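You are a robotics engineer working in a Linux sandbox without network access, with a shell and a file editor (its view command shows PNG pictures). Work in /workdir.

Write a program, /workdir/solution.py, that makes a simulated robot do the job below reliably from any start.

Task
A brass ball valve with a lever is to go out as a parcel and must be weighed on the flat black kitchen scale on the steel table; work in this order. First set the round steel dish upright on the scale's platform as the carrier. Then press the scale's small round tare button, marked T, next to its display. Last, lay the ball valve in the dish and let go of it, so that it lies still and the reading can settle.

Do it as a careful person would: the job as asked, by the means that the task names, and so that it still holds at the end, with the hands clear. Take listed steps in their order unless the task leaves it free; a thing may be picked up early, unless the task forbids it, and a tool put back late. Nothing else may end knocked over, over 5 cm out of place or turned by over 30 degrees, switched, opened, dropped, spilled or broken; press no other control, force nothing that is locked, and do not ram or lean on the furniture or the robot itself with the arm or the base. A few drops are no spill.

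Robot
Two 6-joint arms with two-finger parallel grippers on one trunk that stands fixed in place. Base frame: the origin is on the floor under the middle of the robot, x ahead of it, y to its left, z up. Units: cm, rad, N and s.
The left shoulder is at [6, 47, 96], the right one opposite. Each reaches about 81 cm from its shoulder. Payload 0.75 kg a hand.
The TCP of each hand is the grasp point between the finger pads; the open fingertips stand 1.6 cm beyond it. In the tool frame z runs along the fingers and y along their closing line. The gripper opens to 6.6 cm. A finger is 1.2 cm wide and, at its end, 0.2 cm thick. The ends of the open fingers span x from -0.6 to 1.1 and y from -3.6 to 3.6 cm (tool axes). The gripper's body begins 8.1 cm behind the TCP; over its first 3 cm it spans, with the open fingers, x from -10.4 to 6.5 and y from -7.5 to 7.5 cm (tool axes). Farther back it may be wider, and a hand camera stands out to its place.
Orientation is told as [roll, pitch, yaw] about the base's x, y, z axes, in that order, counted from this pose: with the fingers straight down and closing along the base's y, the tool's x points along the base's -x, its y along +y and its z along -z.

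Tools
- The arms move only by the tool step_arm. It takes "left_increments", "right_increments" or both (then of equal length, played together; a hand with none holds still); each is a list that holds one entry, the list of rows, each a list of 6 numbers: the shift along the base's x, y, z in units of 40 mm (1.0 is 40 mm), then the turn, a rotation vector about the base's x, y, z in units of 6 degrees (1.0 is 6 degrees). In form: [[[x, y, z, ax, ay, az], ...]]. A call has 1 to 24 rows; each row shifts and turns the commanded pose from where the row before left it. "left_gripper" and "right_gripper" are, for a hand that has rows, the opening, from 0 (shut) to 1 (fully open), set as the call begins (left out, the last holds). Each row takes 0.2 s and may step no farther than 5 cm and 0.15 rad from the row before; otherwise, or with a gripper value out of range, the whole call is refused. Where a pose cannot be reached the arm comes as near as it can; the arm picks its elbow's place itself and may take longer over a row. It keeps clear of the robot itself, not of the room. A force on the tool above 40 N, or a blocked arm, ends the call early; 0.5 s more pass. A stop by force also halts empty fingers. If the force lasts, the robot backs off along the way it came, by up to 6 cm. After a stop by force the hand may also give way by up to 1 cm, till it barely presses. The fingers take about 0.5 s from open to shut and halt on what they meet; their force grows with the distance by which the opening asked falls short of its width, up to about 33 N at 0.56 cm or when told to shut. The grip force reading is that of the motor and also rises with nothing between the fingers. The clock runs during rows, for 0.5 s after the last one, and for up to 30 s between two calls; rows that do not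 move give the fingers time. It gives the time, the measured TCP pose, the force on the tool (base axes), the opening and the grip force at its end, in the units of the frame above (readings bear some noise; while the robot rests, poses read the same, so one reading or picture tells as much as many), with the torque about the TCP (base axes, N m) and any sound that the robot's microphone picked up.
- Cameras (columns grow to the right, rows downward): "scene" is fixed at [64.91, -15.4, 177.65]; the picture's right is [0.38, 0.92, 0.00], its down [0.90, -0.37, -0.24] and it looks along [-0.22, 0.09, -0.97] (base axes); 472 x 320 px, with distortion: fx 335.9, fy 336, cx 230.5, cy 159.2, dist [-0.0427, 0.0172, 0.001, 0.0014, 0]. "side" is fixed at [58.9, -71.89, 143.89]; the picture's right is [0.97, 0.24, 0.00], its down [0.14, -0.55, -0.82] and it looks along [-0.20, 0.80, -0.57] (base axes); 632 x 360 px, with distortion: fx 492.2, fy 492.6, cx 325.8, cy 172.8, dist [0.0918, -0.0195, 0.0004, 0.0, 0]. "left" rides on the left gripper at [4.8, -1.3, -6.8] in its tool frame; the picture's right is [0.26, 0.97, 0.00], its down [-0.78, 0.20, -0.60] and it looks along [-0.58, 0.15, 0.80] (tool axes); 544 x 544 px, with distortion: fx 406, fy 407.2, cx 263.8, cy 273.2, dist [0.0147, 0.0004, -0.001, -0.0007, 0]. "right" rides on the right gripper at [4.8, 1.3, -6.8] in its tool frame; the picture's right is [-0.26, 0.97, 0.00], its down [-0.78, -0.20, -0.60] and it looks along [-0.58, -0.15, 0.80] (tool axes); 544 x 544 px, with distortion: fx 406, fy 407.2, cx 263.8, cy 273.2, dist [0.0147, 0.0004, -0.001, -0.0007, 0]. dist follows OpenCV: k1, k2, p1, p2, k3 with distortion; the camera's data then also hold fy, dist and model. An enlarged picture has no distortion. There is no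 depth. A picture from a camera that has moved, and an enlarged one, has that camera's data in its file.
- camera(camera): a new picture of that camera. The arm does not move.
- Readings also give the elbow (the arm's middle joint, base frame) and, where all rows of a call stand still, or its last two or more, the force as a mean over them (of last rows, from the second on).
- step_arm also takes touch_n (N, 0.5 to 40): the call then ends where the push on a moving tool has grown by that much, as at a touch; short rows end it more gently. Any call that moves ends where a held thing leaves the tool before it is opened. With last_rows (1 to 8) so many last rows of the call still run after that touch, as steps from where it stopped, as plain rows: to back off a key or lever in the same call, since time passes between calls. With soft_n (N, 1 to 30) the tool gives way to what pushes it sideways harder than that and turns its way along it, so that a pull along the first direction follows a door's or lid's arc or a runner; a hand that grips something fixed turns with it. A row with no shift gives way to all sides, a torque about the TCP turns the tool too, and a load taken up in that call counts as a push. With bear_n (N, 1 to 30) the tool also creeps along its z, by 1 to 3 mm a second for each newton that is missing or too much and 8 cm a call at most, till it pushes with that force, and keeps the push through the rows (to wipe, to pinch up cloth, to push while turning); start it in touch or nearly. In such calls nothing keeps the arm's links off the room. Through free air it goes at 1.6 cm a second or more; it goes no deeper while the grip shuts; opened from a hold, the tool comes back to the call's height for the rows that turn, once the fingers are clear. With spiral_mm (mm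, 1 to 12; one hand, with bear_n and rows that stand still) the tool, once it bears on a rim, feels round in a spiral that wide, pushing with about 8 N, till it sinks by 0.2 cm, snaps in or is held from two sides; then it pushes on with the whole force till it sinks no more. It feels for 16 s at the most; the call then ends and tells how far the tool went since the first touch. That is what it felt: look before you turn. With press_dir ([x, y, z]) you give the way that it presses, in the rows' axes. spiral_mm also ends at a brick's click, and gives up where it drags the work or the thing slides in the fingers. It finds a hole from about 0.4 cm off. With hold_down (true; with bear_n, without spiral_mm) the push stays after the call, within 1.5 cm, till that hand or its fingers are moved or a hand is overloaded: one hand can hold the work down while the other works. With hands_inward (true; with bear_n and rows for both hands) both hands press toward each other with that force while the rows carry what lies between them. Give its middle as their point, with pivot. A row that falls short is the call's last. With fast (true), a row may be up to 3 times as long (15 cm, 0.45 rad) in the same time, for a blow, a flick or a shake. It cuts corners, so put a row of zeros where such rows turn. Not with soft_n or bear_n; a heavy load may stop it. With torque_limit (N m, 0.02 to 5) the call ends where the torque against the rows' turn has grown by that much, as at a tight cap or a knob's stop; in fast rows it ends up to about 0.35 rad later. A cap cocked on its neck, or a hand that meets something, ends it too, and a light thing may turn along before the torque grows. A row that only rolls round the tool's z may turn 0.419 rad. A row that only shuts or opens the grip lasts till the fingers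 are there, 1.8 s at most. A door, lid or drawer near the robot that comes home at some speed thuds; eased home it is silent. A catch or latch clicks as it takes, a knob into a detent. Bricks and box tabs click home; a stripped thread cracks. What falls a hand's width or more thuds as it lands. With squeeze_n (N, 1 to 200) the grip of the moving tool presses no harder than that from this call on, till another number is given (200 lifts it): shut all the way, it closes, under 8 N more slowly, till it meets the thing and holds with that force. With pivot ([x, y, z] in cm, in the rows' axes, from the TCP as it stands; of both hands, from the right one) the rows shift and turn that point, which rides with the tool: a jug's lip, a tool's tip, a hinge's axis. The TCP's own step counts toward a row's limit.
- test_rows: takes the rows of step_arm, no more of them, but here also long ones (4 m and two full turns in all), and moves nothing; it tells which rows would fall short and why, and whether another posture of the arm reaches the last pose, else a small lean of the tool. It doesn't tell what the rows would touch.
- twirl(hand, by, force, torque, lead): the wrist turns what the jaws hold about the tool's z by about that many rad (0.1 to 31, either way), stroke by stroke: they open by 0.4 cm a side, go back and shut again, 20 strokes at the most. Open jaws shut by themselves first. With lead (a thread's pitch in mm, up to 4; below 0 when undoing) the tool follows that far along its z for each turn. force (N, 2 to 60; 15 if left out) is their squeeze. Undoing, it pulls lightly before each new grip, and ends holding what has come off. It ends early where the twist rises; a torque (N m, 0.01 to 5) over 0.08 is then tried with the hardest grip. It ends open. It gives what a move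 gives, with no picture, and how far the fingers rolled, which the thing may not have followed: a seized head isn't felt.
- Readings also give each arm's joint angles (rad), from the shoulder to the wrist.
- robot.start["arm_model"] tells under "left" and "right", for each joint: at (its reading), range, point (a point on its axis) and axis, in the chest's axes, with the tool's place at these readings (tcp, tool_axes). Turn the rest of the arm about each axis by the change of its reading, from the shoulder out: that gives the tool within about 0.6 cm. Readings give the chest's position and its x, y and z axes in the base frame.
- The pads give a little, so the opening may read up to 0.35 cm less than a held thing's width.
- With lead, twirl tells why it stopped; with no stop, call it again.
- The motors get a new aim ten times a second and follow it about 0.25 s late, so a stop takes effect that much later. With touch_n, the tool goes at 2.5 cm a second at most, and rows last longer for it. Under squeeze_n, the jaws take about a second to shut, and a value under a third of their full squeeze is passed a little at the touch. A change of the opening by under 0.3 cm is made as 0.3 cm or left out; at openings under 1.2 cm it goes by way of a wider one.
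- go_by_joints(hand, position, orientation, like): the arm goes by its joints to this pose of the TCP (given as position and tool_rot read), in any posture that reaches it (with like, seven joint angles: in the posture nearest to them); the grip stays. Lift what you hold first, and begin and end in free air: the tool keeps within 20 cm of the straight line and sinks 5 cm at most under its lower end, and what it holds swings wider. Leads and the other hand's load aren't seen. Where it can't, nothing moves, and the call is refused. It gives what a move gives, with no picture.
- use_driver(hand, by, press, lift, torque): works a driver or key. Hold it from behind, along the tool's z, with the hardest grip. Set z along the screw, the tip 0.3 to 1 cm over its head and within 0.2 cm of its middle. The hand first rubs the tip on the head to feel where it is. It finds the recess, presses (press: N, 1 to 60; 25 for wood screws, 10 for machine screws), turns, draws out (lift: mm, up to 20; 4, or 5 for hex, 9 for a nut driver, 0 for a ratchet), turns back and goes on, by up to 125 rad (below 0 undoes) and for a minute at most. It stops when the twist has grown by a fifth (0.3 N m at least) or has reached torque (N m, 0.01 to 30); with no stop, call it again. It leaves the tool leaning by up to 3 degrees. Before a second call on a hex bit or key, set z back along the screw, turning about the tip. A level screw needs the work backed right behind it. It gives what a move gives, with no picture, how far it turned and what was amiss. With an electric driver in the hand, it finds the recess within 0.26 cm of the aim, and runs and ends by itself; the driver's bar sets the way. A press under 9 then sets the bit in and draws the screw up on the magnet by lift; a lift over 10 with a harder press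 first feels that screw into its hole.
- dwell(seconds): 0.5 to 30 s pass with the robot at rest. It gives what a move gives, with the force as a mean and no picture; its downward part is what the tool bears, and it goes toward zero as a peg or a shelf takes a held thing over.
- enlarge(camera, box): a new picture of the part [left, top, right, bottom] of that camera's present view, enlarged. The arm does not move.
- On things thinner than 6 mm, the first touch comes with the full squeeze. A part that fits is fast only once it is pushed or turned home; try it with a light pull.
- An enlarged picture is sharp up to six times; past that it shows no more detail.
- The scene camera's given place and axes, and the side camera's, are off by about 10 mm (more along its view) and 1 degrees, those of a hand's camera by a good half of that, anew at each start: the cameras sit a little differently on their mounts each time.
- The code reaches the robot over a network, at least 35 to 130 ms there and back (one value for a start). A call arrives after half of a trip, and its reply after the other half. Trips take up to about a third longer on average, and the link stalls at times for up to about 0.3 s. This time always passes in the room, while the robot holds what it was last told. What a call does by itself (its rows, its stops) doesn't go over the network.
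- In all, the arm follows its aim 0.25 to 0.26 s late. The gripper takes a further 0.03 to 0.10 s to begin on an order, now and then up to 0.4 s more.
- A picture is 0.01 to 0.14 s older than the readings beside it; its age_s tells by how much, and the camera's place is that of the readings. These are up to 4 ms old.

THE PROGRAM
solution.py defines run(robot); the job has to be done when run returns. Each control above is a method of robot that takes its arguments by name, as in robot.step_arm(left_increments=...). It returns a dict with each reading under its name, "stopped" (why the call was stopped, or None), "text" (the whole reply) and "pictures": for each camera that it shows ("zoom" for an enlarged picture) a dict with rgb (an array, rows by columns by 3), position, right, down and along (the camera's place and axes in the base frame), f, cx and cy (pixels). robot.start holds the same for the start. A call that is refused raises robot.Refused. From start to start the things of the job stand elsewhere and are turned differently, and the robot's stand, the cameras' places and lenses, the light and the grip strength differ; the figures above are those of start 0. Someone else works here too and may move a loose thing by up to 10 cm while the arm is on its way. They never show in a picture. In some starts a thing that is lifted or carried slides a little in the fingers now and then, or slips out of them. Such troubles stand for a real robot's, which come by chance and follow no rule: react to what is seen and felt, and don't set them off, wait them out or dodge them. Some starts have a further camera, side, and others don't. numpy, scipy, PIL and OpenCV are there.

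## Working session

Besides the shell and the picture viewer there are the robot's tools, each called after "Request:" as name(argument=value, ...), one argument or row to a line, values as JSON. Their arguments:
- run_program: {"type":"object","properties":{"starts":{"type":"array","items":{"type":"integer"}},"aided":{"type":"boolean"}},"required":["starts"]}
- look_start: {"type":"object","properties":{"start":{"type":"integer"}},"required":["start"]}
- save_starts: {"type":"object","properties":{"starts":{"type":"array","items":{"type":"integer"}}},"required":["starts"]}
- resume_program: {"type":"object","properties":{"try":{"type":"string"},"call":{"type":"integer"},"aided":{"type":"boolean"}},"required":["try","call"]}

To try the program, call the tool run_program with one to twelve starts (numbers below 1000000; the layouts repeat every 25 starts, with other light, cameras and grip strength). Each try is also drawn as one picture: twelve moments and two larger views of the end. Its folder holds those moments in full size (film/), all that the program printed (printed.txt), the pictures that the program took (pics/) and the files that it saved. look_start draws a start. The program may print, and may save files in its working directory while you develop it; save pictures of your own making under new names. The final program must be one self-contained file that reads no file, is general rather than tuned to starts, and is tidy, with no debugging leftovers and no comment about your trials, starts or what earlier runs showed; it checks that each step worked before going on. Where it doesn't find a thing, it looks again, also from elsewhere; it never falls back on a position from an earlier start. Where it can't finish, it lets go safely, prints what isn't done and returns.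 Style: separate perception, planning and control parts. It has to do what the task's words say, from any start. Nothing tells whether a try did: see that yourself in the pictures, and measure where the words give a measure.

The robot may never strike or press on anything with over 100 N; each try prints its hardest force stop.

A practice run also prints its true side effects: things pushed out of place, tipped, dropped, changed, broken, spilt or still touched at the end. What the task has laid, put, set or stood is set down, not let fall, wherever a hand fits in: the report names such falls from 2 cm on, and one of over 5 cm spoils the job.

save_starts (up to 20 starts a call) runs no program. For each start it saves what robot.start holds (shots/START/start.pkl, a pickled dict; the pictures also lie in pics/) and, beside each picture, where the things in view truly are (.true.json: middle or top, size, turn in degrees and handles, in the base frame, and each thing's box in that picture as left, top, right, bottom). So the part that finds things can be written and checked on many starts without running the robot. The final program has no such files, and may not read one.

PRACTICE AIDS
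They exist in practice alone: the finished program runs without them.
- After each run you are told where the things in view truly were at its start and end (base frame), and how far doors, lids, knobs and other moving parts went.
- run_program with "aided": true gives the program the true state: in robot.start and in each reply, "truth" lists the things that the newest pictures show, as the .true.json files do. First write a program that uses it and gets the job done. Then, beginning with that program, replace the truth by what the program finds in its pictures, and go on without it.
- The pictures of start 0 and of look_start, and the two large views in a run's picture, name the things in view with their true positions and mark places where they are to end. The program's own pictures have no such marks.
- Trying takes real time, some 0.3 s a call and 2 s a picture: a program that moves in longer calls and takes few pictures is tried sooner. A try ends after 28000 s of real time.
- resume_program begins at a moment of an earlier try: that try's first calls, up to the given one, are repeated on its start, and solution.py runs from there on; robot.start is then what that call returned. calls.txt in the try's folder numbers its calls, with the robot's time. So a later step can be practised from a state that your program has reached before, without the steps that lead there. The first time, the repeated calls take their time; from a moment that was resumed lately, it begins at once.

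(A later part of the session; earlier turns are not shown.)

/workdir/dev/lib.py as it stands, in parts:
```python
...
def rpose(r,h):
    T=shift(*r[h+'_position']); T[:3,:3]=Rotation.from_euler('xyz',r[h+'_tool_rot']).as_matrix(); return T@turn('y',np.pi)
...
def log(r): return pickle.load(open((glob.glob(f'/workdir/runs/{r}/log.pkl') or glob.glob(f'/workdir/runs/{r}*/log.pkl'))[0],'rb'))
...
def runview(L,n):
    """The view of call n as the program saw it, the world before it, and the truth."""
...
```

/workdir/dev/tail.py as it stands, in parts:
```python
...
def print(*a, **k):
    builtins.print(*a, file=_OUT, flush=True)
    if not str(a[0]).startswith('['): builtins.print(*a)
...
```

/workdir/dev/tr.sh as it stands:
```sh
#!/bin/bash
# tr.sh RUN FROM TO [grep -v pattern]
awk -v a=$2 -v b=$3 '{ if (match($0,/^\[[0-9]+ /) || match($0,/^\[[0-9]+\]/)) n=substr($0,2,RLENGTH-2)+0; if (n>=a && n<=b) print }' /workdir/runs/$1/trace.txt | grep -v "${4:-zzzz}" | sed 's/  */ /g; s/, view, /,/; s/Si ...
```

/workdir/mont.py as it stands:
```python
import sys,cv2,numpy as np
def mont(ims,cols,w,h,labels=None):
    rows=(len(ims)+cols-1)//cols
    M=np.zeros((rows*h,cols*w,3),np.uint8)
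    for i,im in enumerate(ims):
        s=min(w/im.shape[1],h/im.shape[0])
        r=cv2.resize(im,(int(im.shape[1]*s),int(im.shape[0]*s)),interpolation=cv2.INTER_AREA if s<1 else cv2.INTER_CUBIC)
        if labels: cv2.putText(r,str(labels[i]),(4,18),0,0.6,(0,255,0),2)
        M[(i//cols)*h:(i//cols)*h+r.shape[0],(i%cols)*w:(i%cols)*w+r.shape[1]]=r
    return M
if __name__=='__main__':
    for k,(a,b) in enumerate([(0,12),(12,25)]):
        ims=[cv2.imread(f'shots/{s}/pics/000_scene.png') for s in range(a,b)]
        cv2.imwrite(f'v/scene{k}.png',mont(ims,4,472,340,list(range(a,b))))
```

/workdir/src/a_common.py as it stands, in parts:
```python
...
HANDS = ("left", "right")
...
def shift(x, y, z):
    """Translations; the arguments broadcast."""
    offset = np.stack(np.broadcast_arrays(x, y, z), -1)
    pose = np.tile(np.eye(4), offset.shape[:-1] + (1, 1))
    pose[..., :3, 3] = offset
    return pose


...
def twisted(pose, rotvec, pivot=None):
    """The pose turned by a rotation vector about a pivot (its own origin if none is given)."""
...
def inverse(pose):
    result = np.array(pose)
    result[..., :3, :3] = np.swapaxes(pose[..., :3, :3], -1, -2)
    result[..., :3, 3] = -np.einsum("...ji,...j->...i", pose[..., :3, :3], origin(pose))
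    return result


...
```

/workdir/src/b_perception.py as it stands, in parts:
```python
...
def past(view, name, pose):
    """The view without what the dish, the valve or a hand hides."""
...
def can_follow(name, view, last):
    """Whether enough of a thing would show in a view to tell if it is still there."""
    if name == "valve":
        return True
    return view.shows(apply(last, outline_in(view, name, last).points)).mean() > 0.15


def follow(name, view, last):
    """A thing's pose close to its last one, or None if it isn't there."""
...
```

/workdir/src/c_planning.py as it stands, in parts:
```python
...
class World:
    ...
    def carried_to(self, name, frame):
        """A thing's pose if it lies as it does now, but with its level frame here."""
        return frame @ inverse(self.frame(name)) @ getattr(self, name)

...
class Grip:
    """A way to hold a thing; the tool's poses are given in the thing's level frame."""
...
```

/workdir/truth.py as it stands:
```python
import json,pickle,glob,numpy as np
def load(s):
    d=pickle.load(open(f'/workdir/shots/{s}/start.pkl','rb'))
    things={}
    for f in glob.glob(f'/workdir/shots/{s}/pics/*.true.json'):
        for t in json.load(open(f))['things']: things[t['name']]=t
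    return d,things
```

```bash
cd /workdir && cat dev/tail.py dev/x_slip.py dev/x_hover.py dev/lib.py dev/calls.py; ls runs/016_start128 runs/016_start128/film
```

```text
# ---- development tail
import pickle, time, traceback, functools
np.set_printoptions(precision=2, suppress=True, linewidth=200)
_LOG = []
_OUT = open('trace.txt', 'w')
import builtins
def print(*a, **k):
    builtins.print(*a, file=_OUT, flush=True)
    if not str(a[0]).startswith('['): builtins.print(*a)
_TRUTH = {}
class _Spy:
    def __init__(s, robot):
        s.r = robot; s.start = robot.start; s.Refused = robot.Refused; s.state = robot.start; s.n = 0
        for t in robot.start.get('truth', []): _TRUTH[t['name']] = t
    def __getattr__(s, name):
        f = getattr(s.r, name)
        def call(**k):
            r = f(**k); s.n += 1
            if 'left_position' in r: s.state = r
            for t in r.get('truth', []): _TRUTH[t['name']] = t
            job = _JOB[0] if _JOB else None
            _LOG.append((name, dict(r, args=k, n=s.n, state={a: b for a, b in s.state.items() if a not in ('pictures', 'truth')},
                skew=job and {h: a.skew.copy() for h, a in job.arms.items()}, mounts=job and dict(job.scout.eyes.mounts), fixed=job and dict(job.scout.eyes.fixed), load=job and job.load and vars(job.load[1]), world=job and dict(vars(job.world)), aim=job and {h: a.aim.copy() for h, a in job.arms.items()})))
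            if 'out of reach' in r.get('text', ''): print('   !! out of reach at call', s.n)
            if r.get('stopped'): print('[ !! stopped at call', s.n, r['stopped'][:90], 'stretch', ['%.1f' % a.stretch(a.measured()) for a in job.arms.values()])
            if r.get('heard'): print('   !! heard', s.n, r['heard'])
            return r
        return call
_JOB = []
def _ps(T):
    return 'None' if T is None else '%s yaw %.0f tilt %.0f' % (origin(T), heading(T) / DEG, np.arccos(np.clip(abs(T[2, 2]), 0, 1)) / DEG)
_NAMES = {'valve': 'ball valve', 'dish': 'steel parts dish', 'scale': 'kitchen scale', 'bottle': 'washing-up liquid'}
def _ts(name):
    t = _TRUTH.get(_NAMES.get(name))
    return '' if not t else '| true %s yaw %s tilt %s' % (t.get('centre'), t.get('yaw'), t.get('tilt'))
def _fmt(a):
    if isinstance(a, Arm): return a.hand
    if isinstance(a, Grip): return 'Grip(%s at %s lean %.0f askew %.0f open %.1f)' % (a.name, origin(a.take), np.arccos(-a.take[2, 2]) / DEG, rotation_between(a.hold, a.take)[2] / DEG, a.opening)
    if isinstance(a, Transfer): return 'Transfer(%s %s to %s final %s cost %.1f)' % (a.hand, _fmt(a.grip), _ps(a.place), a.final, a.cost)
    if isinstance(a, Spin): return 'Spin(%s %s -> %s lean %.0f cost %.1f)' % (a.hand, origin(a.path[1] @ inverse(FINGERTIP)), origin(a.path[-1] @ inverse(FINGERTIP)), np.arccos(-a.path[0][2, 2]) / DEG, a.cost)
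    if isinstance(a, Sighting): return 'Sighting(%s cam %s score %.2f)' % (_ps(a.pose), a.camera_turn / DEG, a.score)
    if isinstance(a, np.ndarray) and a.shape == (4, 4): return _ps(a)
    if isinstance(a, (list, tuple)) or isinstance(a, np.ndarray) and a.ndim == 3: return '%d..' % len(a) + _fmt(a[-1])
    if isinstance(a, View): return 'view'
    if isinstance(a, float): return '%.2f' % a
    return str(a)[:90]
def _trace(cls, name, before=False, extra=None):
    f = getattr(cls, name, None)
    if f is None: return
    @functools.wraps(f)
    def g(self, *a, **k):
        spy = _JOB[0].robot
        if before: print('[%d %.0fs] > %s(%s)' % (spy.n, spy.state['clock'], name, ', '.join(map(_fmt, a))))
        t = time.process_time()
        try: r = f(self, *a, **k)
        except Setback:
            if not before: print('[%d %.0fs]   %s(%s) RAISED %s' % (spy.n, spy.state['clock'], name, ', '.join(map(_fmt, a)), _ts(a[0]) if a and isinstance(a[0], str) else ''))
            raise
        if not before: print('[%d %.0fs]   %s(%s) -> %s (%.1fs) %s' % (spy.n, spy.state['clock'], name, ', '.join(map(_fmt, a)), _fmt(r), time.process_time() - t, extra(self, a, r) if extra else ''))
        return r
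    setattr(cls, name, g)
for _n in ('survey', 'calibrate', 'search', 'inspect'): _trace(Scout, _n, True)
for _n in ('take', 'put', 'tare', 'spin', 'set_down'): _trace(Job, _n, True)
_trace(Scout, 'sight', extra=lambda s, a, r: _ts(a[0]))
_trace(Scout, 'note_bottle', extra=lambda s, a, r: _ps(s.world.bottle) + _ts('bottle') + ' skew ' + str({h: x.skew / DEG for h, x in s.arms.items()}))
_ph = plan_handling
def plan_handling(arms, world, name, *a):
    t = time.process_time(); spy = _JOB[0].robot
    try: r = _ph(arms, world, name, *a)
    except Setback:
        print('[%d %.0fs]   plan_handling(%s) RAISED' % (spy.n, spy.state['clock'], name)); raise
    print('[%d %.0fs]   plan_handling(%s %s) -> %s (%.1fs)' % (spy.n, spy.state['clock'], name, a, _fmt(r), time.process_time() - t))
    return r
_trace(Scout, 'display_is_zero')
_trace(Scout, 'follow', extra=lambda s, a, r: _ps(getattr(s.world, a[0])) + _ts(a[0]))
_trace(Arm, 'move', extra=lambda s, a, r: '%s err %s F %s w %.2f' % (s.hand, origin(s.pose()) - origin(a[0][-1]), s.state[s.hand + '_contact_force'], s.width()) + (_ts(_JOB[0].load[1].name) if _JOB[0].load else ''))
_trace(Arm, 'feel_down', extra=lambda s, a, r: '%s F %s w %.2f' % (_ps(s.pose()), s.state[s.hand + '_contact_force'], s.width()))
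_so = Arm.set_opening
def _set_opening(s, o):
    n = s.robot.n; _so(s, o)
    if s.robot.n > n: print('[%d]   opening %s %.1f w %.2f %s' % (s.robot.n, s.hand, o, s.width(), _ts(_JOB[0].load[1].name) if _JOB[0].load else ''))
Arm.set_opening = _set_opening
_EXTRA_
def run(robot):
    spy = _Spy(robot)
    try:
        job = Job(spy); _JOB.append(job); job.run()
    except Exception:
        print(traceback.format_exc())
    finally:
        print('calls', spy.n, 'clock', spy.state['clock'], 'stops', sum(bool(x.get('stopped')) for _, x in _LOG))
        _OUT.close(); pickle.dump(_LOG, open('log.pkl', 'wb'))

_tv = Body.travel
_done = set()
def _travel(self, arm, goal, load=None, tolerance=np.inf):
    job = _JOB[0]
    if load and load.name not in _done and job.world.over_scale(goal @ inverse(load.hold)):
        _done.add(load.name)
        rng = np.random.default_rng(int(job.robot.start['pictures']['scene']['rgb'].sum()) + len(_done))
        left = rng.uniform(6, 14) if load.name == 'dish' else rng.uniform(5.5, 12)
        route = plan_route(arm, self.world.without(load.name), arm.pose(), goal, arm.width(), load)
        knots = np.stack([arm.pose(), *route])
        path = blend(knots[:-1, None], knots[1:, None], np.linspace(0, 1, 30)[1:]).reshape(-1, 4, 4)
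        k = int(np.argmax(distance(path @ inverse(load.hold), goal @ inverse(load.hold)) < left))
        arm.move([*route[:k // 29], path[k]], 1.6)
        arm.send([arm.aim] * 2, **{arm.hand + '_gripper': (arm.width() + 0.7) / 6.6})
        arm.send([arm.aim] * 4, **{arm.hand + '_gripper': 0.0})
        print('   FORCED SLIP', load.name, '%.1f before goal, w %.2f' % (left, arm.width()), _ts(load.name))
        raise Setback('forced slip')
    return _tv(self, arm, goal, load, tolerance)
Body.travel = _travel

_fo = Scout.follow
def _follow(self, name, arm, in_front=None):
    if in_front:
        for c in self.eyes.fixed: _JOB[0].robot.camera(camera=c)
        print('[%d] HOVER %s %s' % (_JOB[0].robot.n, name, arm.hand))
    return _fo(self, name, arm, in_front)
Scout.follow = _follow
import sys,pickle,time,glob,os
sys.path.insert(0,'/workdir')
from mont import mont
from truth import load
for _f in sorted(glob.glob('/workdir/src/*.py')): exec(compile(open(_f).read(),_f,'exec'))
np.set_printoptions(precision=2,suppress=True,linewidth=200)
def rpose(r,h):
    T=shift(*r[h+'_position']); T[:3,:3]=Rotation.from_euler('xyz',r[h+'_tool_rot']).as_matrix(); return T@turn('y',np.pi)
def draw(view,outline,s,im=None,col=(0,255,0),z=1):
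    if im is None: im=cv2.resize((view.rgb[...,::-1]*(0.6+0.4*view.clear[...,None])).astype(np.uint8),None,fx=z,fy=z,interpolation=cv2.INTER_CUBIC)
    u,_=outline.project(view,view.relative(s.pose,np.r_[s.camera_turn,np.zeros(5)]))
    for p in u: cv2.circle(im,tuple((((p+.5)*z-.5)*16).clip(-1e5,1e5).astype(int).tolist()),12,col,-1,cv2.LINE_AA,4)
    return im
def log(r): return pickle.load(open((glob.glob(f'/workdir/runs/{r}/log.pkl') or glob.glob(f'/workdir/runs/{r}*/log.pkl'))[0],'rb'))
def truth(x,n): 
    for t in x.get('truth',[]): 
        if t['name']==n: return t
_cal={}
def logview(r,i,st,L=None):
    L=L or log(r); d,T=load(st); x=L[i][1]; k,p=list(x['pictures'].items())[0]; v=View(p)
    if k in HANDS:
        if (st,k) not in _cal:
            w=View(d['pictures'][k]); P=rpose(d,k)
            f=finger_outline(d[k+'_gripper_width']).fit(w,P,spreads(.4*DEG,.6,.6),samples=6000,tolerance=.3)
            _cal[st,k]=inverse(f.pose)@twisted(w.pose,f.camera_turn)
        P=rpose(x['state'],k); v.pivot=origin(P); v.pose=P@_cal[st,k]
        for f in finger_corners(x['state'][k+'_gripper_width'],(0,5.5)): v.cover(apply(P,f.reshape(-1,3)))
    for t in x.get('truth',[]): T[t['name']]=t
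    return v,T
def drawvalve(v,f,im=None,z=1,crop=True):
    if im is None: im=cv2.resize((v.rgb[...,::-1]*(0.6+0.4*v.clear[...,None])).astype(np.uint8),None,fx=z,fy=z,interpolation=cv2.INTER_CUBIC)
    M=v.relative(f.pose,np.r_[f.camera_turn,np.zeros(5)])
    for P,t in VALVE_PARTS:
        h=cv2.convexHull((((v.pinhole(apply(M,P))+.5)*z-.5)*16).clip(-1e5,1e5).astype(np.int32)); cv2.polylines(im,[h],True,(0,255,0) if t else (255,128,0),1,cv2.LINE_AA,4)
    if crop:
        u=(v.pinhole(origin(M))*z).astype(int); r=int(7*z*v.focal[0]/M[2,3]); 
        c=im[max(0,u[1]-r):max(0,u[1]+r),max(0,u[0]-r):max(0,u[0]+r)]
        if c.size: im=c
    return im
def rollof(T): return np.arctan2(T[2,1],T[2,2])
def runview(L,n):
    """The view of call n as the program saw it, the world before it, and the truth."""
    x=L[n-1][1]; k,p=list(x['pictures'].items())[0]; v=View(p); cam=x['args']['camera']
    if cam in HANDS:
        P=twisted(rpose(x['state'],cam),x['skew'][cam]); v.pose=P@x['mounts'][cam]; v.pivot=origin(P)
        for f in finger_corners(x['state'][cam+'_gripper_width'],(0,5.5)): v=v.covered(apply(P,f.reshape(-1,3)))
    else: v.pose=x['fixed'][cam]@v.pose; v.pivot=origin(v.pose)
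    T={}
    for _,y in L[:n]:
        for t in y.get('truth',[]): T[t['name']]=t
    return v,World(**x['world']),T,cam
import pickle,sys,numpy as np
np.set_printoptions(precision=2,suppress=True,linewidth=200)
L=pickle.load(open(f'/workdir/runs/{sys.argv[1]}/log.pkl','rb')); h=sys.argv[2]; thing=sys.argv[3]
for rg in sys.argv[4:]:
    a,b=map(int,rg.split('-'))
    for name,r in L[a-1:b]:
        s=r['state']; t={x['name']:x for x in r.get('truth',[])}
        v=[x for n,x in t.items() if n.endswith(thing)]
        rows=r['args'].get(h+'_increments',[[]])[0]
        print(r['n'],name,len(rows),'t',s['clock'],s[h+'_position'],'w',s[h+'_gripper_width'],'gf',s[h+'_gripper_force'],'F',s[h+'_contact_force'],(v[0]['centre'],v[0].get('yaw'),v[0].get('tilt')) if v else '',(r.get('stopped') or '')[:50],r.get('heard') or '')
    print()
runs/016_start128:
calls.txt
film
film.png
log.pkl
pics
printed.txt
solution.py
trace.txt

runs/016_start128/film:
00_0s.png
01_31s.png
02_73s.png
03_110s.png
04_153s.png
05_202s.png
06_281s.png
07_362s.png
08_420s.png
09_444s.png
10_514s.png
11_545s.png
```

```bash
cd /workdir && W=230 dev/tr.sh 016_start128 125 245 "note_bottle\|sight(scale\|sight(dish"
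```

```text
[125] move(2..[ 64.9 -20.64 93.63] yaw -157 tilt 40, 3.00, inf) -> None right err [-0.12 -0.15 -0.29] F [-17.2, -8.0, 0.3] w 6.60
[126] sight(valve,True, None) -> ([ 74.93 -17.75 86.86] yaw 46 cam [0.37 0.36 0.88] score 0.95) | true [75.0, -17.4, 87.2] yaw 46.0
[126] plan_handling(valve (False, 'right')) -> Transfer(right Grip(valve at [-3.3 0.06 0.54] lean 56 askew -10 open 6.6) to [58.02 7.19 89.78] yaw 30 final True cost 3.9) (1.2s)
[126] > take(right, Grip(valve at [-3.3 0.06 0.54] lean 56 askew -10 open 6.6))
[127] move(2..[ 69.23 -22.51 92. ] yaw -144 tilt 56, 3.00, inf) -> None right err [-0.02 0.12 -0.25] F [-3.0, -0.1, 4.6] w 6.60
[128] follow(valve, right, None) -> [ 0.5 -0.73 0. ] yaw 0 [ 75.44 -18.48 86.9 ] yaw 43| true [75.0, -17.4, 87.2] yaw 46.0
[129] move(1..[ 71.44 -21.74 89.51] yaw -147 tilt 56, 0.80, inf) -> None right err [ 0.02 -0.06 0.13] F [-17.7, -5.0, 4.6] w 6.60
[130] follow(valve, right, None) -> [-0.01 0.12 0. ] yaw 0 [ 75.42 -18.37 86.83] yaw 42| true [75.0, -17.4, 87.2] yaw 46.0
[131] move(1..[ 72.92 -20.52 87.38] yaw -148 tilt 56, 0.80, 0.45) -> None right err [ 0.07 -0.05 0. ] F [-19.4, -6.1, 5.8] w 6.60
[132] opening right 0.0 w 2.55 | true [75.8, -17.9, 87.3] yaw 36.0 tilt 3
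[133] move(1..[ 72.92 -20.52 89.88] yaw -148 tilt 56, 0.70) -> None right err [0.04 0.03 0.19] F [1.9, 1.5, -10.4] w 2.55| true [75.8, -18.0, 89.9] yaw 36.0 tilt 3
[133] > put(right, Grip(valve at [-3.3 0.06 0.54] lean 56 askew -10 open 6.6), [58.02 7.19 89.78] yaw 30, True)
[134] move(1..[57.84 -1.46 96.19] yaw -130 tilt 56, 1.60) -> None right err [-0.06 -0.16 -0.09] F [4.1, 1.8, -12.2] w 2.55| true [59.9, 1.4, 95.8] yaw 53.0 tilt 3
 FORCED SLIP valve 6.8 before goal, w 0.00 | true [57.7, 6.8, 89.8] yaw 25.0 tilt 105
Setback: forced slip
[138] opening right 6.6 w 6.60 | true [57.7, 6.8, 89.8] yaw 25.0 tilt 105
[139] move(1..[ 55.07 -4.66 101.74] yaw -130 tilt 57, 1.00) -> None right err [0.02 0.08 0.03] F [17.8, 11.2, -0.3] w 6.60
[139] > survey()
[140] move(2..[ 29. -33. 110.] yaw 180, 3.00, inf) -> None right err [-0.14 -0.05 0.03] F [7.0, 5.6, 3.1] w 6.60
[141] sight(valve,False, None) -> ([58.4 6.5 89.78] yaw 17 score 0.66) | true [57.7, 6.8, 89.8] yaw 25.0 tilt 105
[141] plan_handling(valve (False,)) -> Transfer(left Grip(valve at [-0.2 0.07 0.61] lean 42 askew -20 open 6.6) to [58.8 7.7 89.78] yaw -20 final True cost 15.0) (3.1s)
[141] > inspect(left, valve)
[142] move(2..[50.57 11.58 99.42] yaw 142 tilt 25, 3.00, inf) -> None left err [-0.04 0.05 0.16] F [-15.2, 13.3, -4.2] w 6.58
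[143] sight(valve,True, None) -> ([57.31 7.51 89.98] yaw 19 tilt 49 cam [ 2.47 -0.2 1.31] score 0.75) | true [57.7, 6.8, 89.8] yaw 25.0 tilt 105
[143] plan_handling(valve (False, 'left')) -> Transfer(left Grip(valve at [-3.08 0.05 0.63] lean 35 askew -20 open 6.6) to [59.58 7.25 89.78] yaw -30 final True cost 15.3) (2.3s)
[143] > take(left, Grip(valve at [-3.08 0.05 0.63] lean 35 askew -20 open 6.6))
[144] move(2..[51.51 6.6 96.51] yaw 179 tilt 35, 3.00, inf) -> None left err [-0.12 0.06 0.02] F [-16.1, 20.7, -4.3] w 6.58
[145] follow(valve, left, None) -> [ 0.56 -1.15 0. ] yaw 0 [57.87 6.36 89.94] yaw 25 tilt 59| true [57.7, 6.8, 89.8] yaw 25.0 tilt 105
[146] move(1..[53.77 4.99 93.22] yaw -175 tilt 35, 0.80, inf) -> None left err [ 0.01 0.03 -0.08] F [-21.8, 24.6, -4.3] w 6.58
[147] follow(valve, left, None) -> [0.48 0.29 0. ] yaw 0 [58.35 6.65 89.79] yaw 28 tilt 66| true [57.7, 6.8, 89.8] yaw 25.0 tilt 105
[ !! stopped at call 150 stopped in row 3 (left hand): the force on the tool passed its limit at 40 N (the readings stretch ['59.7', '42.9']
[151] move(1..[55.61 5.24 90.43] yaw -172 tilt 35, 0.80, 0.45) -> None left err [-0.22 -0.05 -0.27] F [6.2, -6.8, -4.8] w 6.58
[ !! stopped at call 152 stopped in row 1 (left hand): the force on the tool passed its limit at 40 N (the readings stretch ['59.7', '42.9']
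[153] opening left 0.0 w 0.62 | true [55.5, 13.4, 89.8] yaw 144.0 tilt 105
Setback: the fingers did not shut on the valve as they should
[155] opening left 6.6 w 6.60 | true [55.5, 13.4, 89.8] yaw 145.0 tilt 105
[156] move(1..[52.89 4.99 97.07] yaw -175 tilt 36, 1.00) -> None left err [-0.02 0.08 -0.89] F [11.1, -12.5, -3.3] w 6.60
[156] > survey()
[158] move(2..[ 29. 33. 110.] yaw 180, 3.00, inf) -> None left err [-0.08 0.11 -0.44] F [-9.4, 4.4, -9.4] w 6.60
[159] sight(valve,False, None) -> ([55.74 13.93 89.75] yaw 150 score 0.83) | true [55.5, 13.4, 89.8] yaw 145.0 tilt 105
[160] plan_handling(valve (True,)) -> Transfer(left Grip(valve at [-0.1 0. 0.64] lean 14 askew 0 open 6.6) to [38.88 11.74 86.67] yaw -120 final False cost 11.1) (3.1s)
[160] > inspect(left, valve)
[161] move(2..[ 49.07 17.43 100.85] yaw 146 tilt 15, 3.00, inf) -> None left err [-0.12 -0.01 -0.26] F [-16.1, 11.4, -4.6] w 6.60
[162] sight(valve,True, None) -> ([55.83 14.29 89.71] yaw 148 tilt 85 cam [ 1.03 -0.13 1.19] score 0.89) | true [55.5, 13.4, 89.8] yaw 145.0 tilt 105
[162] plan_handling(valve (True, 'left')) -> Transfer(left Grip(valve at [-2.89 -0. 0.65] lean 28 askew 0 open 5.0) to [38.88 9.74 86.67] yaw 90 final False cost 1.7) (0.7s)
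[162] > take(left, Grip(valve at [-2.89 -0. 0.65] lean 28 askew 0 open 5.0))
[163] opening left 5.0 w 4.99 
[164] move(2..[56.29 14. 96.57] yaw 148 tilt 28, 3.00, inf) -> None left err [0.11 0.12 0. ] F [-17.7, 11.4, -1.7] w 4.99
[165] follow(valve, left, None) -> [-0.04 -0.31 0. ] yaw 0 [55.79 13.98 89.76] yaw 145 tilt 85| true [55.5, 13.4, 89.8] yaw 145.0 tilt 105
[166] move(1..[57.28 12.91 93.2 ] yaw 145 tilt 28, 0.80, inf) -> None left err [ 0.16 0.01 -0.12] F [-18.7, 12.1, -0.6] w 4.99
[167] follow(valve, left, None) RAISED | true [55.5, 13.4, 89.8] yaw 145.0 tilt 105
Setback: the valve has been moved
[167] > survey()
[168] move(2..[ 29. 33. 110.] yaw 180, 3.00, inf) -> None left err [-0.01 -0.08 0.04] F [-8.8, 3.7, -9.5] w 4.99
[169] opening left 6.6 w 6.60 
[170] sight(valve,False, None) -> ([55.71 13.89 89.74] yaw 149 score 0.84) | true [55.5, 13.4, 89.8] yaw 145.0 tilt 105
[171] plan_handling(valve (True,)) -> Transfer(left Grip(valve at [-0.1 0. 0.64] lean 14 askew 0 open 6.6) to [38.88 11.74 86.67] yaw -120 final False cost 11.0) (3.1s)
[171] > inspect(left, valve)
[172] move(2..[ 49.05 17.4 100.85] yaw 146 tilt 15, 3.00, inf) -> None left err [-0.06 -0.04 0. ] F [-15.3, 12.1, -4.6] w 6.60
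[173] sight(valve,True, None) -> ([55.82 14.22 89.74] yaw 147 tilt 86 cam [ 0.88 -0.14 0.84] score 0.90) | true [55.5, 13.4, 89.8] yaw 145.0 tilt 105
[173] plan_handling(valve (True, 'left')) -> Transfer(left Grip(valve at [-2.89 -0. 0.65] lean 28 askew 0 open 5.0) to [38.88 9.74 86.67] yaw 90 final False cost 1.6) (0.6s)
[173] > take(left, Grip(valve at [-2.89 -0. 0.65] lean 28 askew 0 open 5.0))
[174] opening left 5.0 w 4.99 
[175] move(2..[56.28 13.93 96.6 ] yaw 147 tilt 28, 3.00, inf) -> None left err [-0.09 0.06 -0.07] F [-17.2, 12.4, -2.1] w 4.99
[176] follow(valve, left, None) -> [-0.13 -0.26 0. ] yaw 0 [55.69 13.96 89.77] yaw 146 tilt 85| true [55.5, 13.4, 89.8] yaw 145.0 tilt 105
[177] move(1..[57.2 12.92 93.21] yaw 146 tilt 28, 0.80, inf) -> None left err [ 0.05 -0.13 0.04] F [-18.0, 12.2, -0.4] w 4.99
[178] follow(valve, left, None) -> [0. 0. 0.] yaw 0 [55.69 13.96 89.77] yaw 146 tilt 85| true [55.5, 13.4, 89.8] yaw 145.0 tilt 105
[179] move(1..[58.08 12.33 90.41] yaw 146 tilt 28, 0.80, 0.45) -> None left err [0.05 0. 0.22] F [-17.3, 11.3, -1.3] w 4.99
[180] opening left 0.0 w 2.68 | true [55.5, 13.4, 89.9] yaw 147.0 tilt 111
[181] move(1..[58.08 12.33 92.91] yaw 146 tilt 28, 0.70) -> None left err [-0.16 -0.03 -0.22] F [-0.4, -0.4, -11.9] w 2.55| true [55.2, 13.5, 91.6] yaw 145.0 tilt 119
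[181] > put(left, Grip(valve at [-2.89 -0. 0.65] lean 28 askew 0 open 5.0), [38.88 9.74 86.67] yaw 90, False)
[183] move(3..[38.88 6.85 89.82] yaw 90 tilt 28, 1.60, 0.70) -> None left err [0.01 0.18 0.29] F [-1.0, -1.6, 2.9] w 2.55| true [38.4, 9.8, 88.9] yaw 90.0 tilt 120
[183] > set_down(left, Grip(valve at [-2.89 -0. 0.65] lean 28 askew 0 open 5.0), [38.88 6.85 87.32] yaw 90 tilt 28)
[190] feel_down([38.88 6.85 85.82] yaw 90 tilt 28, 0.60) -> True [39.02 6.67 88. ] yaw 90 tilt 29 F [2.6, -0.8, 10.4] w 2.57
[192] opening left 5.0 w 4.97 | true [38.4, 9.8, 86.6] yaw 91.0 tilt 105
[193] move(1..[39.05 9.07 94.18] yaw 90 tilt 29, 1.00) -> None left err [ 0.13 0.03 -0.32] F [-0.5, 0.2, -9.3] w 4.97
[193] > survey()
[194] move(2..[ 29. 33. 110.] yaw 180, 3.00, inf) -> None left err [ 0.01 -0.11 -0.01] F [1.5, -2.3, -8.6] w 4.97
[195] opening left 6.6 w 6.58 
[196] sight(valve,False, None) -> ([39.49 9.58 86.67] yaw -87 score 0.66) | true [38.4, 9.8, 86.6] yaw 91.0 tilt 105
[197] plan_handling(dish (False,)) -> Transfer(left Grip(dish at [-3.8 5.89 3.35] lean 15 askew 0 open 4.2) to [58.87 7.98 86.75] yaw 20 final True cost 0.0) (0.4s)
[197] > inspect(left, dish)
[198] move(2..[ 46.56 17.59 102.39] yaw 146 tilt 15, 3.00, inf) -> None left err [-0.13 -0.21 0.19] F [-15.1, 11.1, -5.7] w 6.58
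[199] plan_handling(dish (False, 'left')) -> Transfer(left Grip(dish at [-3.8 5.89 3.35] lean 15 askew 0 open 4.2) to [58.87 7.98 86.75] yaw 20 final True cost 0.0) (0.5s)
[199] > take(left, Grip(dish at [-3.8 5.89 3.35] lean 15 askew 0 open 4.2))
[200] opening left 4.2 w 4.16 
[201] move(2..[49.6 17.58 96.98] yaw 51 tilt 15, 3.00, inf) -> None left err [-0.15 0.16 -0.19] F [-4.3, 2.8, 3.0] w 4.16
[202] follow(dish, left, None) -> [ 0.47 -0.02 0. ] yaw 0 [56.69 12.55 87.1 ] yaw 21| true [56.6, 12.3, 88.9] yaw 35.0
[203] move(1..[50.61 17.1 93.43] yaw 51 tilt 15, 0.80, inf) -> None left err [0.17 0.07 0.18] F [2.9, -2.0, 6.5] w 4.16
[204] follow(dish, left, None) -> [-0. 0.04 0. ] yaw 0 [56.69 12.59 87.11] yaw 21| true [56.6, 12.3, 88.9] yaw 35.0
[205] move(1..[51.06 16.77 90.46] yaw 51 tilt 15, 0.80, 0.45) -> None left err [-0.01 -0.06 0.03] F [2.3, -1.6, 6.4] w 4.16
[206] opening left 0.0 w 0.42 | true [56.5, 12.3, 88.9] yaw 34.0
[207] move(1..[51.06 16.77 92.96] yaw 51 tilt 19, 0.70) -> None left err [-0.17 -0.03 -0.33] F [21.8, -14.3, -2.7] w 0.36| true [56.3, 12.2, 90.8] yaw 33.0 tilt 2
[207] > put(left, Grip(dish at [-3.8 5.89 3.35] lean 15 askew 0 open 4.2), [58.87 7.98 86.75] yaw 20, True)
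[208] move(2..[53.28 12.21 92.6 ] yaw 50 tilt 19, 1.60, 0.70) -> None left err [-0.06 0.1 0.27] F [-21.0, 15.4, -6.7] w 0.36| true [58.6, 7.7, 91.1] yaw 32.0 tilt 2
[210] HOVER scale left
[212] follow(scale, left, 2..[58.8 8.07 89.52] yaw 20) -> [0. 0. 0.] yaw 0 [57.07 7.98 86.75] yaw -0| true [57.0, 8.0, 85.9] yaw -90.0
[212] > set_down(left, Grip(dish at [-3.8 5.89 3.35] lean 15 askew 0 open 4.2), [53.28 12.21 90.1 ] yaw 50 tilt 19)
[220] feel_down([53.28 12.21 88.6 ] yaw 50 tilt 19, 0.60) -> True [53.36 12.15 90.43] yaw 50 tilt 20 F [2.6, -0.7, 10.3] w 0.36
[222] opening left 4.2 w 4.16 | true [58.7, 7.5, 88.9] yaw 32.0
[223] move(1..[52.09 13.21 96.94] yaw 50 tilt 20, 1.00) -> None left err [ 0.11 -0.14 0.01] F [5.3, -3.2, -6.5] w 4.16
[223] > survey()
[225] move(2..[ 29. 33. 110.] yaw 180, 3.00, inf) -> None left err [-0.11 -0.01 -0.06] F [10.9, -6.9, 5.7] w 4.16
[226] opening left 6.6 w 6.55 
[227] sight(valve,False, None) -> ([39.47 9.55 86.66] yaw -85 score 0.70) | true [38.4, 9.8, 86.6] yaw 91.0 tilt 105
[227] > tare()
[228] move(2..[43.08 9.53 97.26] yaw 135 tilt 15, 3.00, inf) -> None left err [-0.02 0.02 0.06] F [-13.0, 13.9, -2.8] w 6.55
[230] opening left 0.0 w 0.00 
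[231] move(2..[48.29 2.78 92.58] yaw 134 tilt 25, 3.00, inf) -> None left err [ 0.01 0.14 -0.08] F [-14.8, 17.6, -0.8] w 0.00
[233] HOVER scale left
[234] follow(scale, left, 2..[58.88 7.4 86.77] yaw 20) -> [-0.01 0.04 0. ] yaw 0 [57.05 8.14 86.64] yaw 0| true [57.0, 8.0, 85.9] yaw -90.0
[235] move(1..[48.29 2.82 89.78] yaw 134 tilt 25, 0.70) -> None left err [ 0.1 0.05 -0.02] F [3.7, -2.3, 7.5] w 0.00
 !! heard 239 click
[239] feel_down([48.29 2.82 87.58] yaw 134 tilt 25, 0.80) -> True [48.31 2.71 88.7 ] yaw 134 tilt 26 F [5.8, -4.6, 12.1] w 0.00
[240] move(1..[48.29 2.82 92.58] yaw 134 tilt 25, 1.00) -> None left err [-0.08 0.01 -0.2 ] F [0.1, 0.0, -9.2] w 0.00
[241] move(2..[ 29. 33. 110.] yaw 180, 3.00, inf) -> None left err [ 0.13 -0.16 0.03] F [9.8, -7.3, 2.7] w 0.00
[242] opening left 6.6 w 6.58 
[243] display_is_zero() -> True 
[243] > survey()
[244] sight(valve,False, None) -> ([39.46 9.57 86.67] yaw -85 score 0.69) | true [38.4, 9.8, 86.6] yaw 91.0 tilt 105
[244] plan_handling(valve (False,)) -> Transfer(left Grip(valve at [-3.09 0. 0.63] lean 35 askew 0 open 5.0) to [59.46 6.71 89.77] yaw -50 final True cost 1.4) (0.9s)
[244] > inspect(left, valve)
[245] move(2..[35.97 12.31 99.33] yaw 132, 3.00, inf) -> None left err [-0.15 0.25 0.11] F [-13.1, 14.4, -5.3] w 6.58
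```

View /workdir/runs/016_start128/film.png

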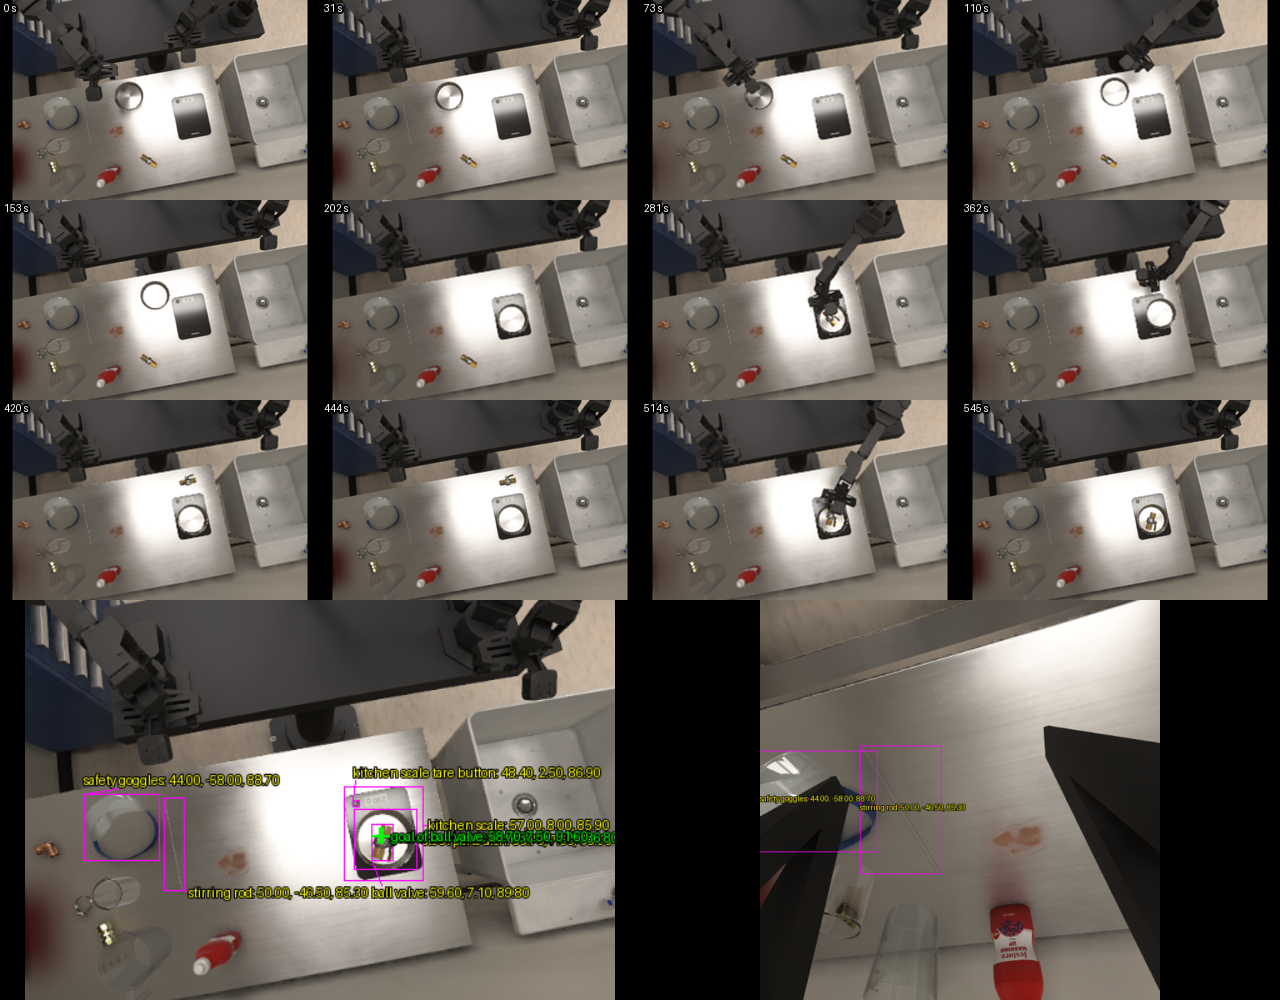

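```bash
cd /workdir && python dev/calls.py 016_start128 left dish 144-156; python - <<'E'
import pickle
L=pickle.load(open('/workdir/runs/016_start128/log.pkl','rb'))
for n in (150,152): print(L[n-1][1]['stopped']); print(L[n-1][1]['text'][:900]); print()
E
```

```text
144 step_arm 10 t 279.0 [51.39, 6.66, 96.53] w 6.58 gf 0.0 F [-16.1, 20.7, -4.3] ([58.6, 7.7, 88.9], -1.0, 0)  
145 camera 0 t 279.0 [51.39, 6.66, 96.53] w 6.58 gf 0.0 F [-16.1, 20.7, -4.3] ([58.6, 7.7, 88.9], -1.0, 0)  
146 step_arm 8 t 281.4 [53.78, 5.02, 93.14] w 6.58 gf 0.0 F [-21.8, 24.6, -4.3] ([58.6, 7.7, 88.9], -1.0, 0)  
147 camera 0 t 281.4 [53.78, 5.02, 93.14] w 6.58 gf 0.0 F [-21.8, 24.6, -4.3] ([58.6, 7.7, 88.9], -1.0, 0)  
148 step_arm 7 t 283.6 [55.09, 4.27, 91.2] w 6.6 gf 0.1 F [-23.3, 21.8, 1.3] ([58.6, 7.8, 88.9], 1.0, 0)  
149 step_arm 4 t 284.9 [55.34, 5.13, 89.85] w 6.6 gf 0.4 F [1.1, -8.5, 6.9] ([58.8, 8.3, 88.9], 2.0, 0)  
150 step_arm 3 t 286.1 [55.54, 5.29, 89.94] w 6.58 gf 0.0 F [-2.4, 4.1, -0.4] ([59.1, 8.8, 88.9], 3.0, 0) stopped in row 3 (left hand): the force on the too 
151 step_arm 3 t 287.3 [55.39, 5.19, 90.16] w 6.58 gf 0.0 F [6.2, -6.8, -4.8] ([59.1, 8.8, 88.9], 3.0, 0)  
152 step_arm 4 t 288.3 [55.73, 5.26, 91.5] w 1.59 gf 0.1 F [-21.1, 23.5, -2.8] ([56.6, 12.0, 88.9], 33.0, 0) stopped in row 1 (left hand): the force on the too 
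153 step_arm 4 t 289.9 [55.79, 5.25, 91.55] w 0.62 gf 32.9 F [9.3, -10.9, 5.8] ([56.5, 12.3, 88.9], 34.0, 0)  
154 step_arm 1 t 290.7 [55.91, 5.31, 91.69] w 0.6 gf 32.6 F [-19.2, 22.2, 0.0] ([56.5, 12.3, 89.0], 34.0, 1)  
155 step_arm 4 t 292.4 [55.81, 5.38, 91.23] w 6.6 gf 0.0 F [9.2, -11.7, 4.5] ([56.5, 12.3, 88.9], 35.0, 0)  
156 step_arm 10 t 295.0 [52.87, 5.07, 96.18] w 6.6 gf 0.0 F [11.1, -12.5, -3.3] ([56.5, 12.3, 88.9], 35.0, 0)  

stopped in row 3 (left hand): the force on the tool passed its limit at 40 N (the readings are from after the stop); the commanded pose is now the measured one
clock: 286.1
left_position: [55.54, 5.29, 89.94]
left_tool_rot: [-0.007, -0.581, 0.222]
left_contact_force: [-2.4, 4.1, -0.4]
left_wrist_torque: [-0.07, -0.07, -0.06]
left_gripper_width: 6.58
left_gripper_force: 0.0
left_joint angles: [0.848, 1.019, 0.0, 0.552, -0.518, 1.299, 1.14]
left_elbow: [25.01, 25.5, 106.71]
right_position: [28.74, -33.19, 110.05]
right_tool_rot: [-0.018, -0.038, 0.101]
right_contact_force: [-1.0, -0.3, -2.8]
right_wrist_torque: [0.05, -0.17, -0.04]
right_gripper_width: 6.6
right_gripper_force: 0.0
right_joint angles: [0.571, -0.318, 0.0, 1.766, -0.031, 1.667, 0.464]
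right_elbow: [2.92, -48.99, 126.39]
left joints allow a turn about the tool's z of: [4.189, -1.92]
chest position: [0.0, -0.0, 96.0]
chest axes: [[1.0, 0.0, 0.0], [0.0, 1.0, 0.0], [0.0, 0.0, 1.0]]
stops so far: 1, the hardest at 40 N
stopped in row 3 (left hand): the force on the tool passed its limit

stopped in row 1 (left hand): the force on the tool passed its limit at 40 N (the readings are from after the stop); the commanded pose is now the measured one
clock: 288.3
left_position: [55.73, 5.26, 91.5]
left_tool_rot: [-0.016, -0.599, 0.211]
left_contact_force: [-21.1, 23.5, -2.8]
left_mean force: [14.64, -18.16, -2.49]
left_wrist_torque: [-0.24, -0.25, -0.15]
left_gripper_width: 1.59
left_gripper_force: 0.1
left_joint angles: [0.848, 0.997, 0.0, 0.55, -0.525, 1.297, 1.121]
left_elbow: [24.8, 25.68, 107.29]
right_position: [28.74, -33.19, 110.06]
right_tool_rot: [-0.018, -0.038, 0.101]
right_contact_force: [-1.7, -0.3, -0.2]
right_mean force: [-0.94, -0.25, -2.3]
right_wrist_torque: [0.06, -0.16, -0.03]
right_gripper_width: 6.6
right_gripper_force: 0.0
right_joint angles: [0.571, -0.318, 0.0, 1.766, -0.031, 1.667, 0.464]
right_elbow: [2.92, -48.99, 126.39]
left joints allow a turn about the tool's z of: [4.189, -1.92]
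chest position: [0.0, -0.0, 96.0]
chest axes: [[1.0, 0.0, 0.0], [0.0, 1.0, 0.0], [0.0, 0.0, 1.0]]
stops so far: 2, the hard
```

```bash
cd /workdir && cat > dev/t_hover.py <<'E'
import re,sys
exec(open('/workdir/dev/lib.py').read())
from multiprocessing import Pool
def job(r):
    L=log(r); out=[]
    for m in re.finditer(r'\[(\d+)\] HOVER (\w+) (\w+)',open(f'/workdir/runs/{r}/trace.txt').read()):
        n,name,hand=int(m[1]),m[2],m[3]
        for k in (n-1,n):
            x=L[k-1][1]
            if L[k-1][0]!='camera' or x['args']['camera'] in HANDS: continue
            v,w,T,cam=runview(L,k)
            P=twisted(rpose(x['state'],hand),x['skew'][hand])
            v=past(v,'hand',P)
            if x['load']:
                g=Grip(**x['load']); v=past(v,g.name,w.carried_to(g.name,P@inverse(g.hold)))
            else: v=past(v,'dish',w.dish)
            last=getattr(w,name); res=[]
            rng=np.random.default_rng(k)
            for d in (0,3,3,5,8):
                a=rng.uniform(0,6.28); l=shift(d*np.cos(a),d*np.sin(a),0)@last
                if not can_follow(name,v,l): res.append('-')
                else: res.append('A' if follow(name,v,l) is not None else 'r')
            out.append(f'{r[9:]} {k} {name} {cam} '+''.join(res))
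    return out
if __name__=='__main__':
    runs=[os.path.basename(p) for p in sorted(glob.glob('/workdir/runs/016_*'))]
    with Pool(4) as p:
        for o in p.map(job,runs): print(' | '.join(o))
E
OMP_NUM_THREADS=1 timeout 500 python dev/t_hover.py
```

```text
126 58 scale scene AAArr | 126 59 scale side AAArr | 126 79 scale scene AAArr | 126 80 scale side AAArr | 126 148 dish scene AAArr | 126 149 dish side AAArr
127 53 scale scene AAArr | 127 54 scale side ----r | 127 75 scale scene AAArr | 127 76 scale side AAAAr | 127 115 dish scene -rrrr | 127 116 dish side AAArr
128 87 scale scene AAAr- | 128 88 scale side AAAAr | 128 111 scale scene AA--r | 128 112 scale side AAArr | 128 209 scale scene AAArr | 128 210 scale side AAArr | 128 232 scale scene A--rr | 128 233 scale side AAA-r | 128 282 dish scene AAArr | 128 283 dish side AAArr
130 78 scale scene AAArr | 130 79 scale side AAArr | 130 99 scale scene AAArr | 130 100 scale side AAArr | 130 163 dish scene AA-rr | 130 164 dish side AAArr
131 53 scale scene AAArr | 131 54 scale side AAArr | 131 73 scale scene AAArr | 131 74 scale side --AAr | 131 158 dish scene -A-rr | 131 159 dish side AAArr
134 73 scale scene AAArr | 134 74 scale side ---rr | 134 96 scale scene A---- | 134 97 scale side AAArr | 134 157 dish scene AAArr | 134 158 dish side AA--r
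139 60 scale scene AAArr | 139 61 scale side -AArr | 139 77 scale scene A-Arr | 139 78 scale side AAArr | 139 133 scale scene A-A-- | 139 134 scale side AAAAr | 139 157 dish scene AAArr | 139 158 dish side AA--r
145 98 scale scene AAArr | 145 99 scale side AAArr | 145 118 scale scene AAAr- | 145 119 scale side -rr-r | 145 160 dish scene AA-rr | 145 161 dish side AAA-r
```

```bash
cd /workdir && awk 'length>100 {print FILENAME":"FNR": "$0}' src/*.py; python -m pyflakes --version; python -m pycodestyle --version; nproc
```

```text
src/b_perception.py:187:             merits.append((here[..., 0] * (x * x - y * y) + here[..., 1] * 2 * x * y).mean(-1) / seen)
src/b_perception.py:233:         rim = [c for c in rim if np.cross(c[-1] - c[0], eye - c[0])[2] > -np.linalg.norm(c[-1] - c[0])]
src/b_perception.py:241:     over_rim = floor + (eye - floor) * (DISH_HEIGHT - DISH_FLOOR_HEIGHT) / (eye[2] - DISH_FLOOR_HEIGHT)
src/b_perception.py:252:                    (line(corners[0, 0, 0] + (0.15, 0, 0), corners[0, 1, 0] - (0.15, 0, 0), 12), side),
src/b_perception.py:260:     return np.concatenate([np.stack([x + 0 * angle, radius * np.sin(angle), radius * np.cos(angle)], -1)
src/b_perception.py:486:         points = np.concatenate([centres + np.outer(radii, way) for way in (*np.eye(3), *-np.eye(3))])
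src/b_perception.py:514:     """A thing in a view, or None: sought round a target or its last place, or failing both, anywhere."""
src/b_perception.py:543:         self.fixed = {name: np.eye(4) for name in ("scene", "side") if name in robot.start["pictures"]}
src/b_perception.py:554:         self.latest[camera] = self.corrected(camera, self.robot.camera(camera=camera)["pictures"][camera])
src/b_perception.py:566:         return self.corrected(camera, self.robot.enlarge(camera=camera, box=box)["pictures"]["zoom"])
src/b_perception.py:581:             fit = finger_outline(arm.width()).fit(view, arm.measured(), spreads(0.4 * DEG, 0.6, 0.6), 6000, 0.3)
src/c_planning.py:157:         shoulder = np.arctan2(z, np.hypot(x, y)) + np.arccos((a * a + span ** 2 - b * b) / (2 * a * span))
src/c_planning.py:185:     """The strain of tool poses; margin is extra room to keep, and load a Grip on a carried thing."""
src/c_planning.py:221:                       @ leaning(0, lean * DEG, roll * DEG) @ turn("y", slant * DEG) @ shift(-0.35, 0, 0)
src/c_planning.py:233:     places = [(-2.95, 0.0), (0.0, 1.5), (2.95, 1.5), *([] if plain else [(-3.85, 3.0), (3.85, 3.0)])]
src/c_planning.py:296:     room = (np.minimum(others.gap_to_supports(points), others.gap_to_things(points)) - radius).min(1)
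src/c_planning.py:407:     cost = np.min([grip.doubt + handling_strain(arm, world.without("valve"), grip, places, 2.5, True)
src/c_planning.py:428:         tools = shift(*np.moveaxis(origin(tips), -1, 0)) @ leaning(direction, lean)[:, None] @ FINGERTIP
src/c_planning.py:430:         cost = np.maximum(strain(arm, world, entry, 0.0).max(1), strain(arm, others, tools, 0.0).max(1))
src/c_planning.py:457:         cost = np.maximum(strain(arm, world, tools, 0.0), strain(arm, world, shift(0, 0, 4) @ tools, 0.0))
src/c_planning.py:468:     way, lean, factor = grid(np.arange(-90, 91, 15) * DEG, np.arange(-20, 46, 5) * DEG, (1, 1.2, 1.5, 1.9))
src/c_planning.py:475:     cost += 0.4 * (abs(way) if like is None else np.linalg.norm(rotation_between(like, tools), axis=-1))
src/c_planning.py:492:         vias = twisted(vias, boldness * random.normal(0, (tilt, tilt, 0.9 * stops), (count, stops, 3)))
src/c_planning.py:493:         knots = np.concatenate([np.tile(start, (count, 1, 1, 1)), vias, np.tile(goal, (count, 1, 1, 1))], 1)
src/c_planning.py:498:         effort = strains + (0.5 * (paths[..., 2, 3] - min(start[2, 3], goal[2, 3])) if load else 0.0)
src/d_control.py:109:             self.tilt = self.tilt @ blend(np.eye(4), inverse(shift(*miss) @ self.pose()) @ goal, 0.7)
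src/d_control.py:156:             route = plan_route(arm, self.world.without(load.name), arm.pose(), goal, arm.width(), load)
src/e_job.py:86:         self.note_bottle([*self.eyes.latest.values(), *map(self.eyes.from_hand, self.arms.values())])
src/e_job.py:111:                 if pose is None and (name not in self.missed or distance(self.missed[name], last) > 2):
src/e_job.py:229:         """Bring the hand to a pose given in a thing's level frame, watching the thing on the way."""
src/e_job.py:288:         """Lower a held thing till it rests: at the given pose if it gets there, else where it is."""
2
python3.13: No module named pyflakes
python3.13: No module named pycodestyle
```

```bash
cd /workdir && sed -i "s/else: res.append('A' if follow(name,v,l) is not None else 'r')/else: p=follow(name,v,l); res.append(' %.1f'%distance(p,l) if p is not None else ' r')/; s/for d in (0,3,3,5,8)/for d in (0,3,4)/; s/res.append('-')/res.append(' -')/" dev/t_hover.py && OMP_NUM_THREADS=1 timeout 500 python dev/t_hover.py | sed 's/scale/s/g; s/dish/d/g; s/ [0-9]* [0-9]* / /g'
```

```text
126 58 s scene  0.0 1.6 2.2 | s side  0.0 2.5 2.3 | s scene  0.1 1.6 2.2 | s side  0.1 2.2 r | d scene  0.2 1.9 r | d side  0.5 1.8 r
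127 53 s scene  0.1 2.0 r | s side  - - - | s scene  0.1 2.0 2.6 | s side  0.1 1.8 1.9 | d scene  - r r | d side  0.2 1.9 r
128 87 s scene  0.0 2.0 1.4 | s side  0.1 2.3 3.0 | s scene  0.1 1.9 - | s side  1.5 1.1 1.8 | s scene  0.1 2.0 1.7 | s side  0.2 2.2 r | s scene  0.1 - - | s side  1.2 1.8 2.0 | d scene  0.2 1.6 1.8 | d side  0.3 2.0 r
130 78 s scene  0.0 2.1 r | s side  0.0 2.0 r | s scene  0.2 1.9 r | s side  0.2 2.2 2.3 | d scene  0.1 1.9 - | d side  0.4 1.7 2.2
131 53 s scene  0.1 1.6 2.2 | s side  0.0 2.1 2.8 | s scene  0.1 1.7 1.0 | s side  - - 1.7 | d scene  - 0.3 - | d side  0.3 1.8 r
134 73 s scene  0.1 1.9 0.7 | s side  - - r | s scene  0.1 - - | s side  0.0 1.7 2.2 | d scene  0.3 1.8 r | d side  0.3 1.7 -
139 60 s scene  0.1 2.0 r | s side  - 2.2 r | s scene  0.0 - r | s side  0.1 2.1 r | s scene  0.0 - 2.6 | s side  0.1 2.1 r | d scene  0.2 1.9 r | d side  0.3 1.5 -
145 98 s scene  0.0 1.5 2.1 | s side  0.9 1.9 2.2 | s scene  0.1 1.6 2.0 | s side  - r r | d scene  0.1 1.8 - | d side  0.2 0.7 -
```

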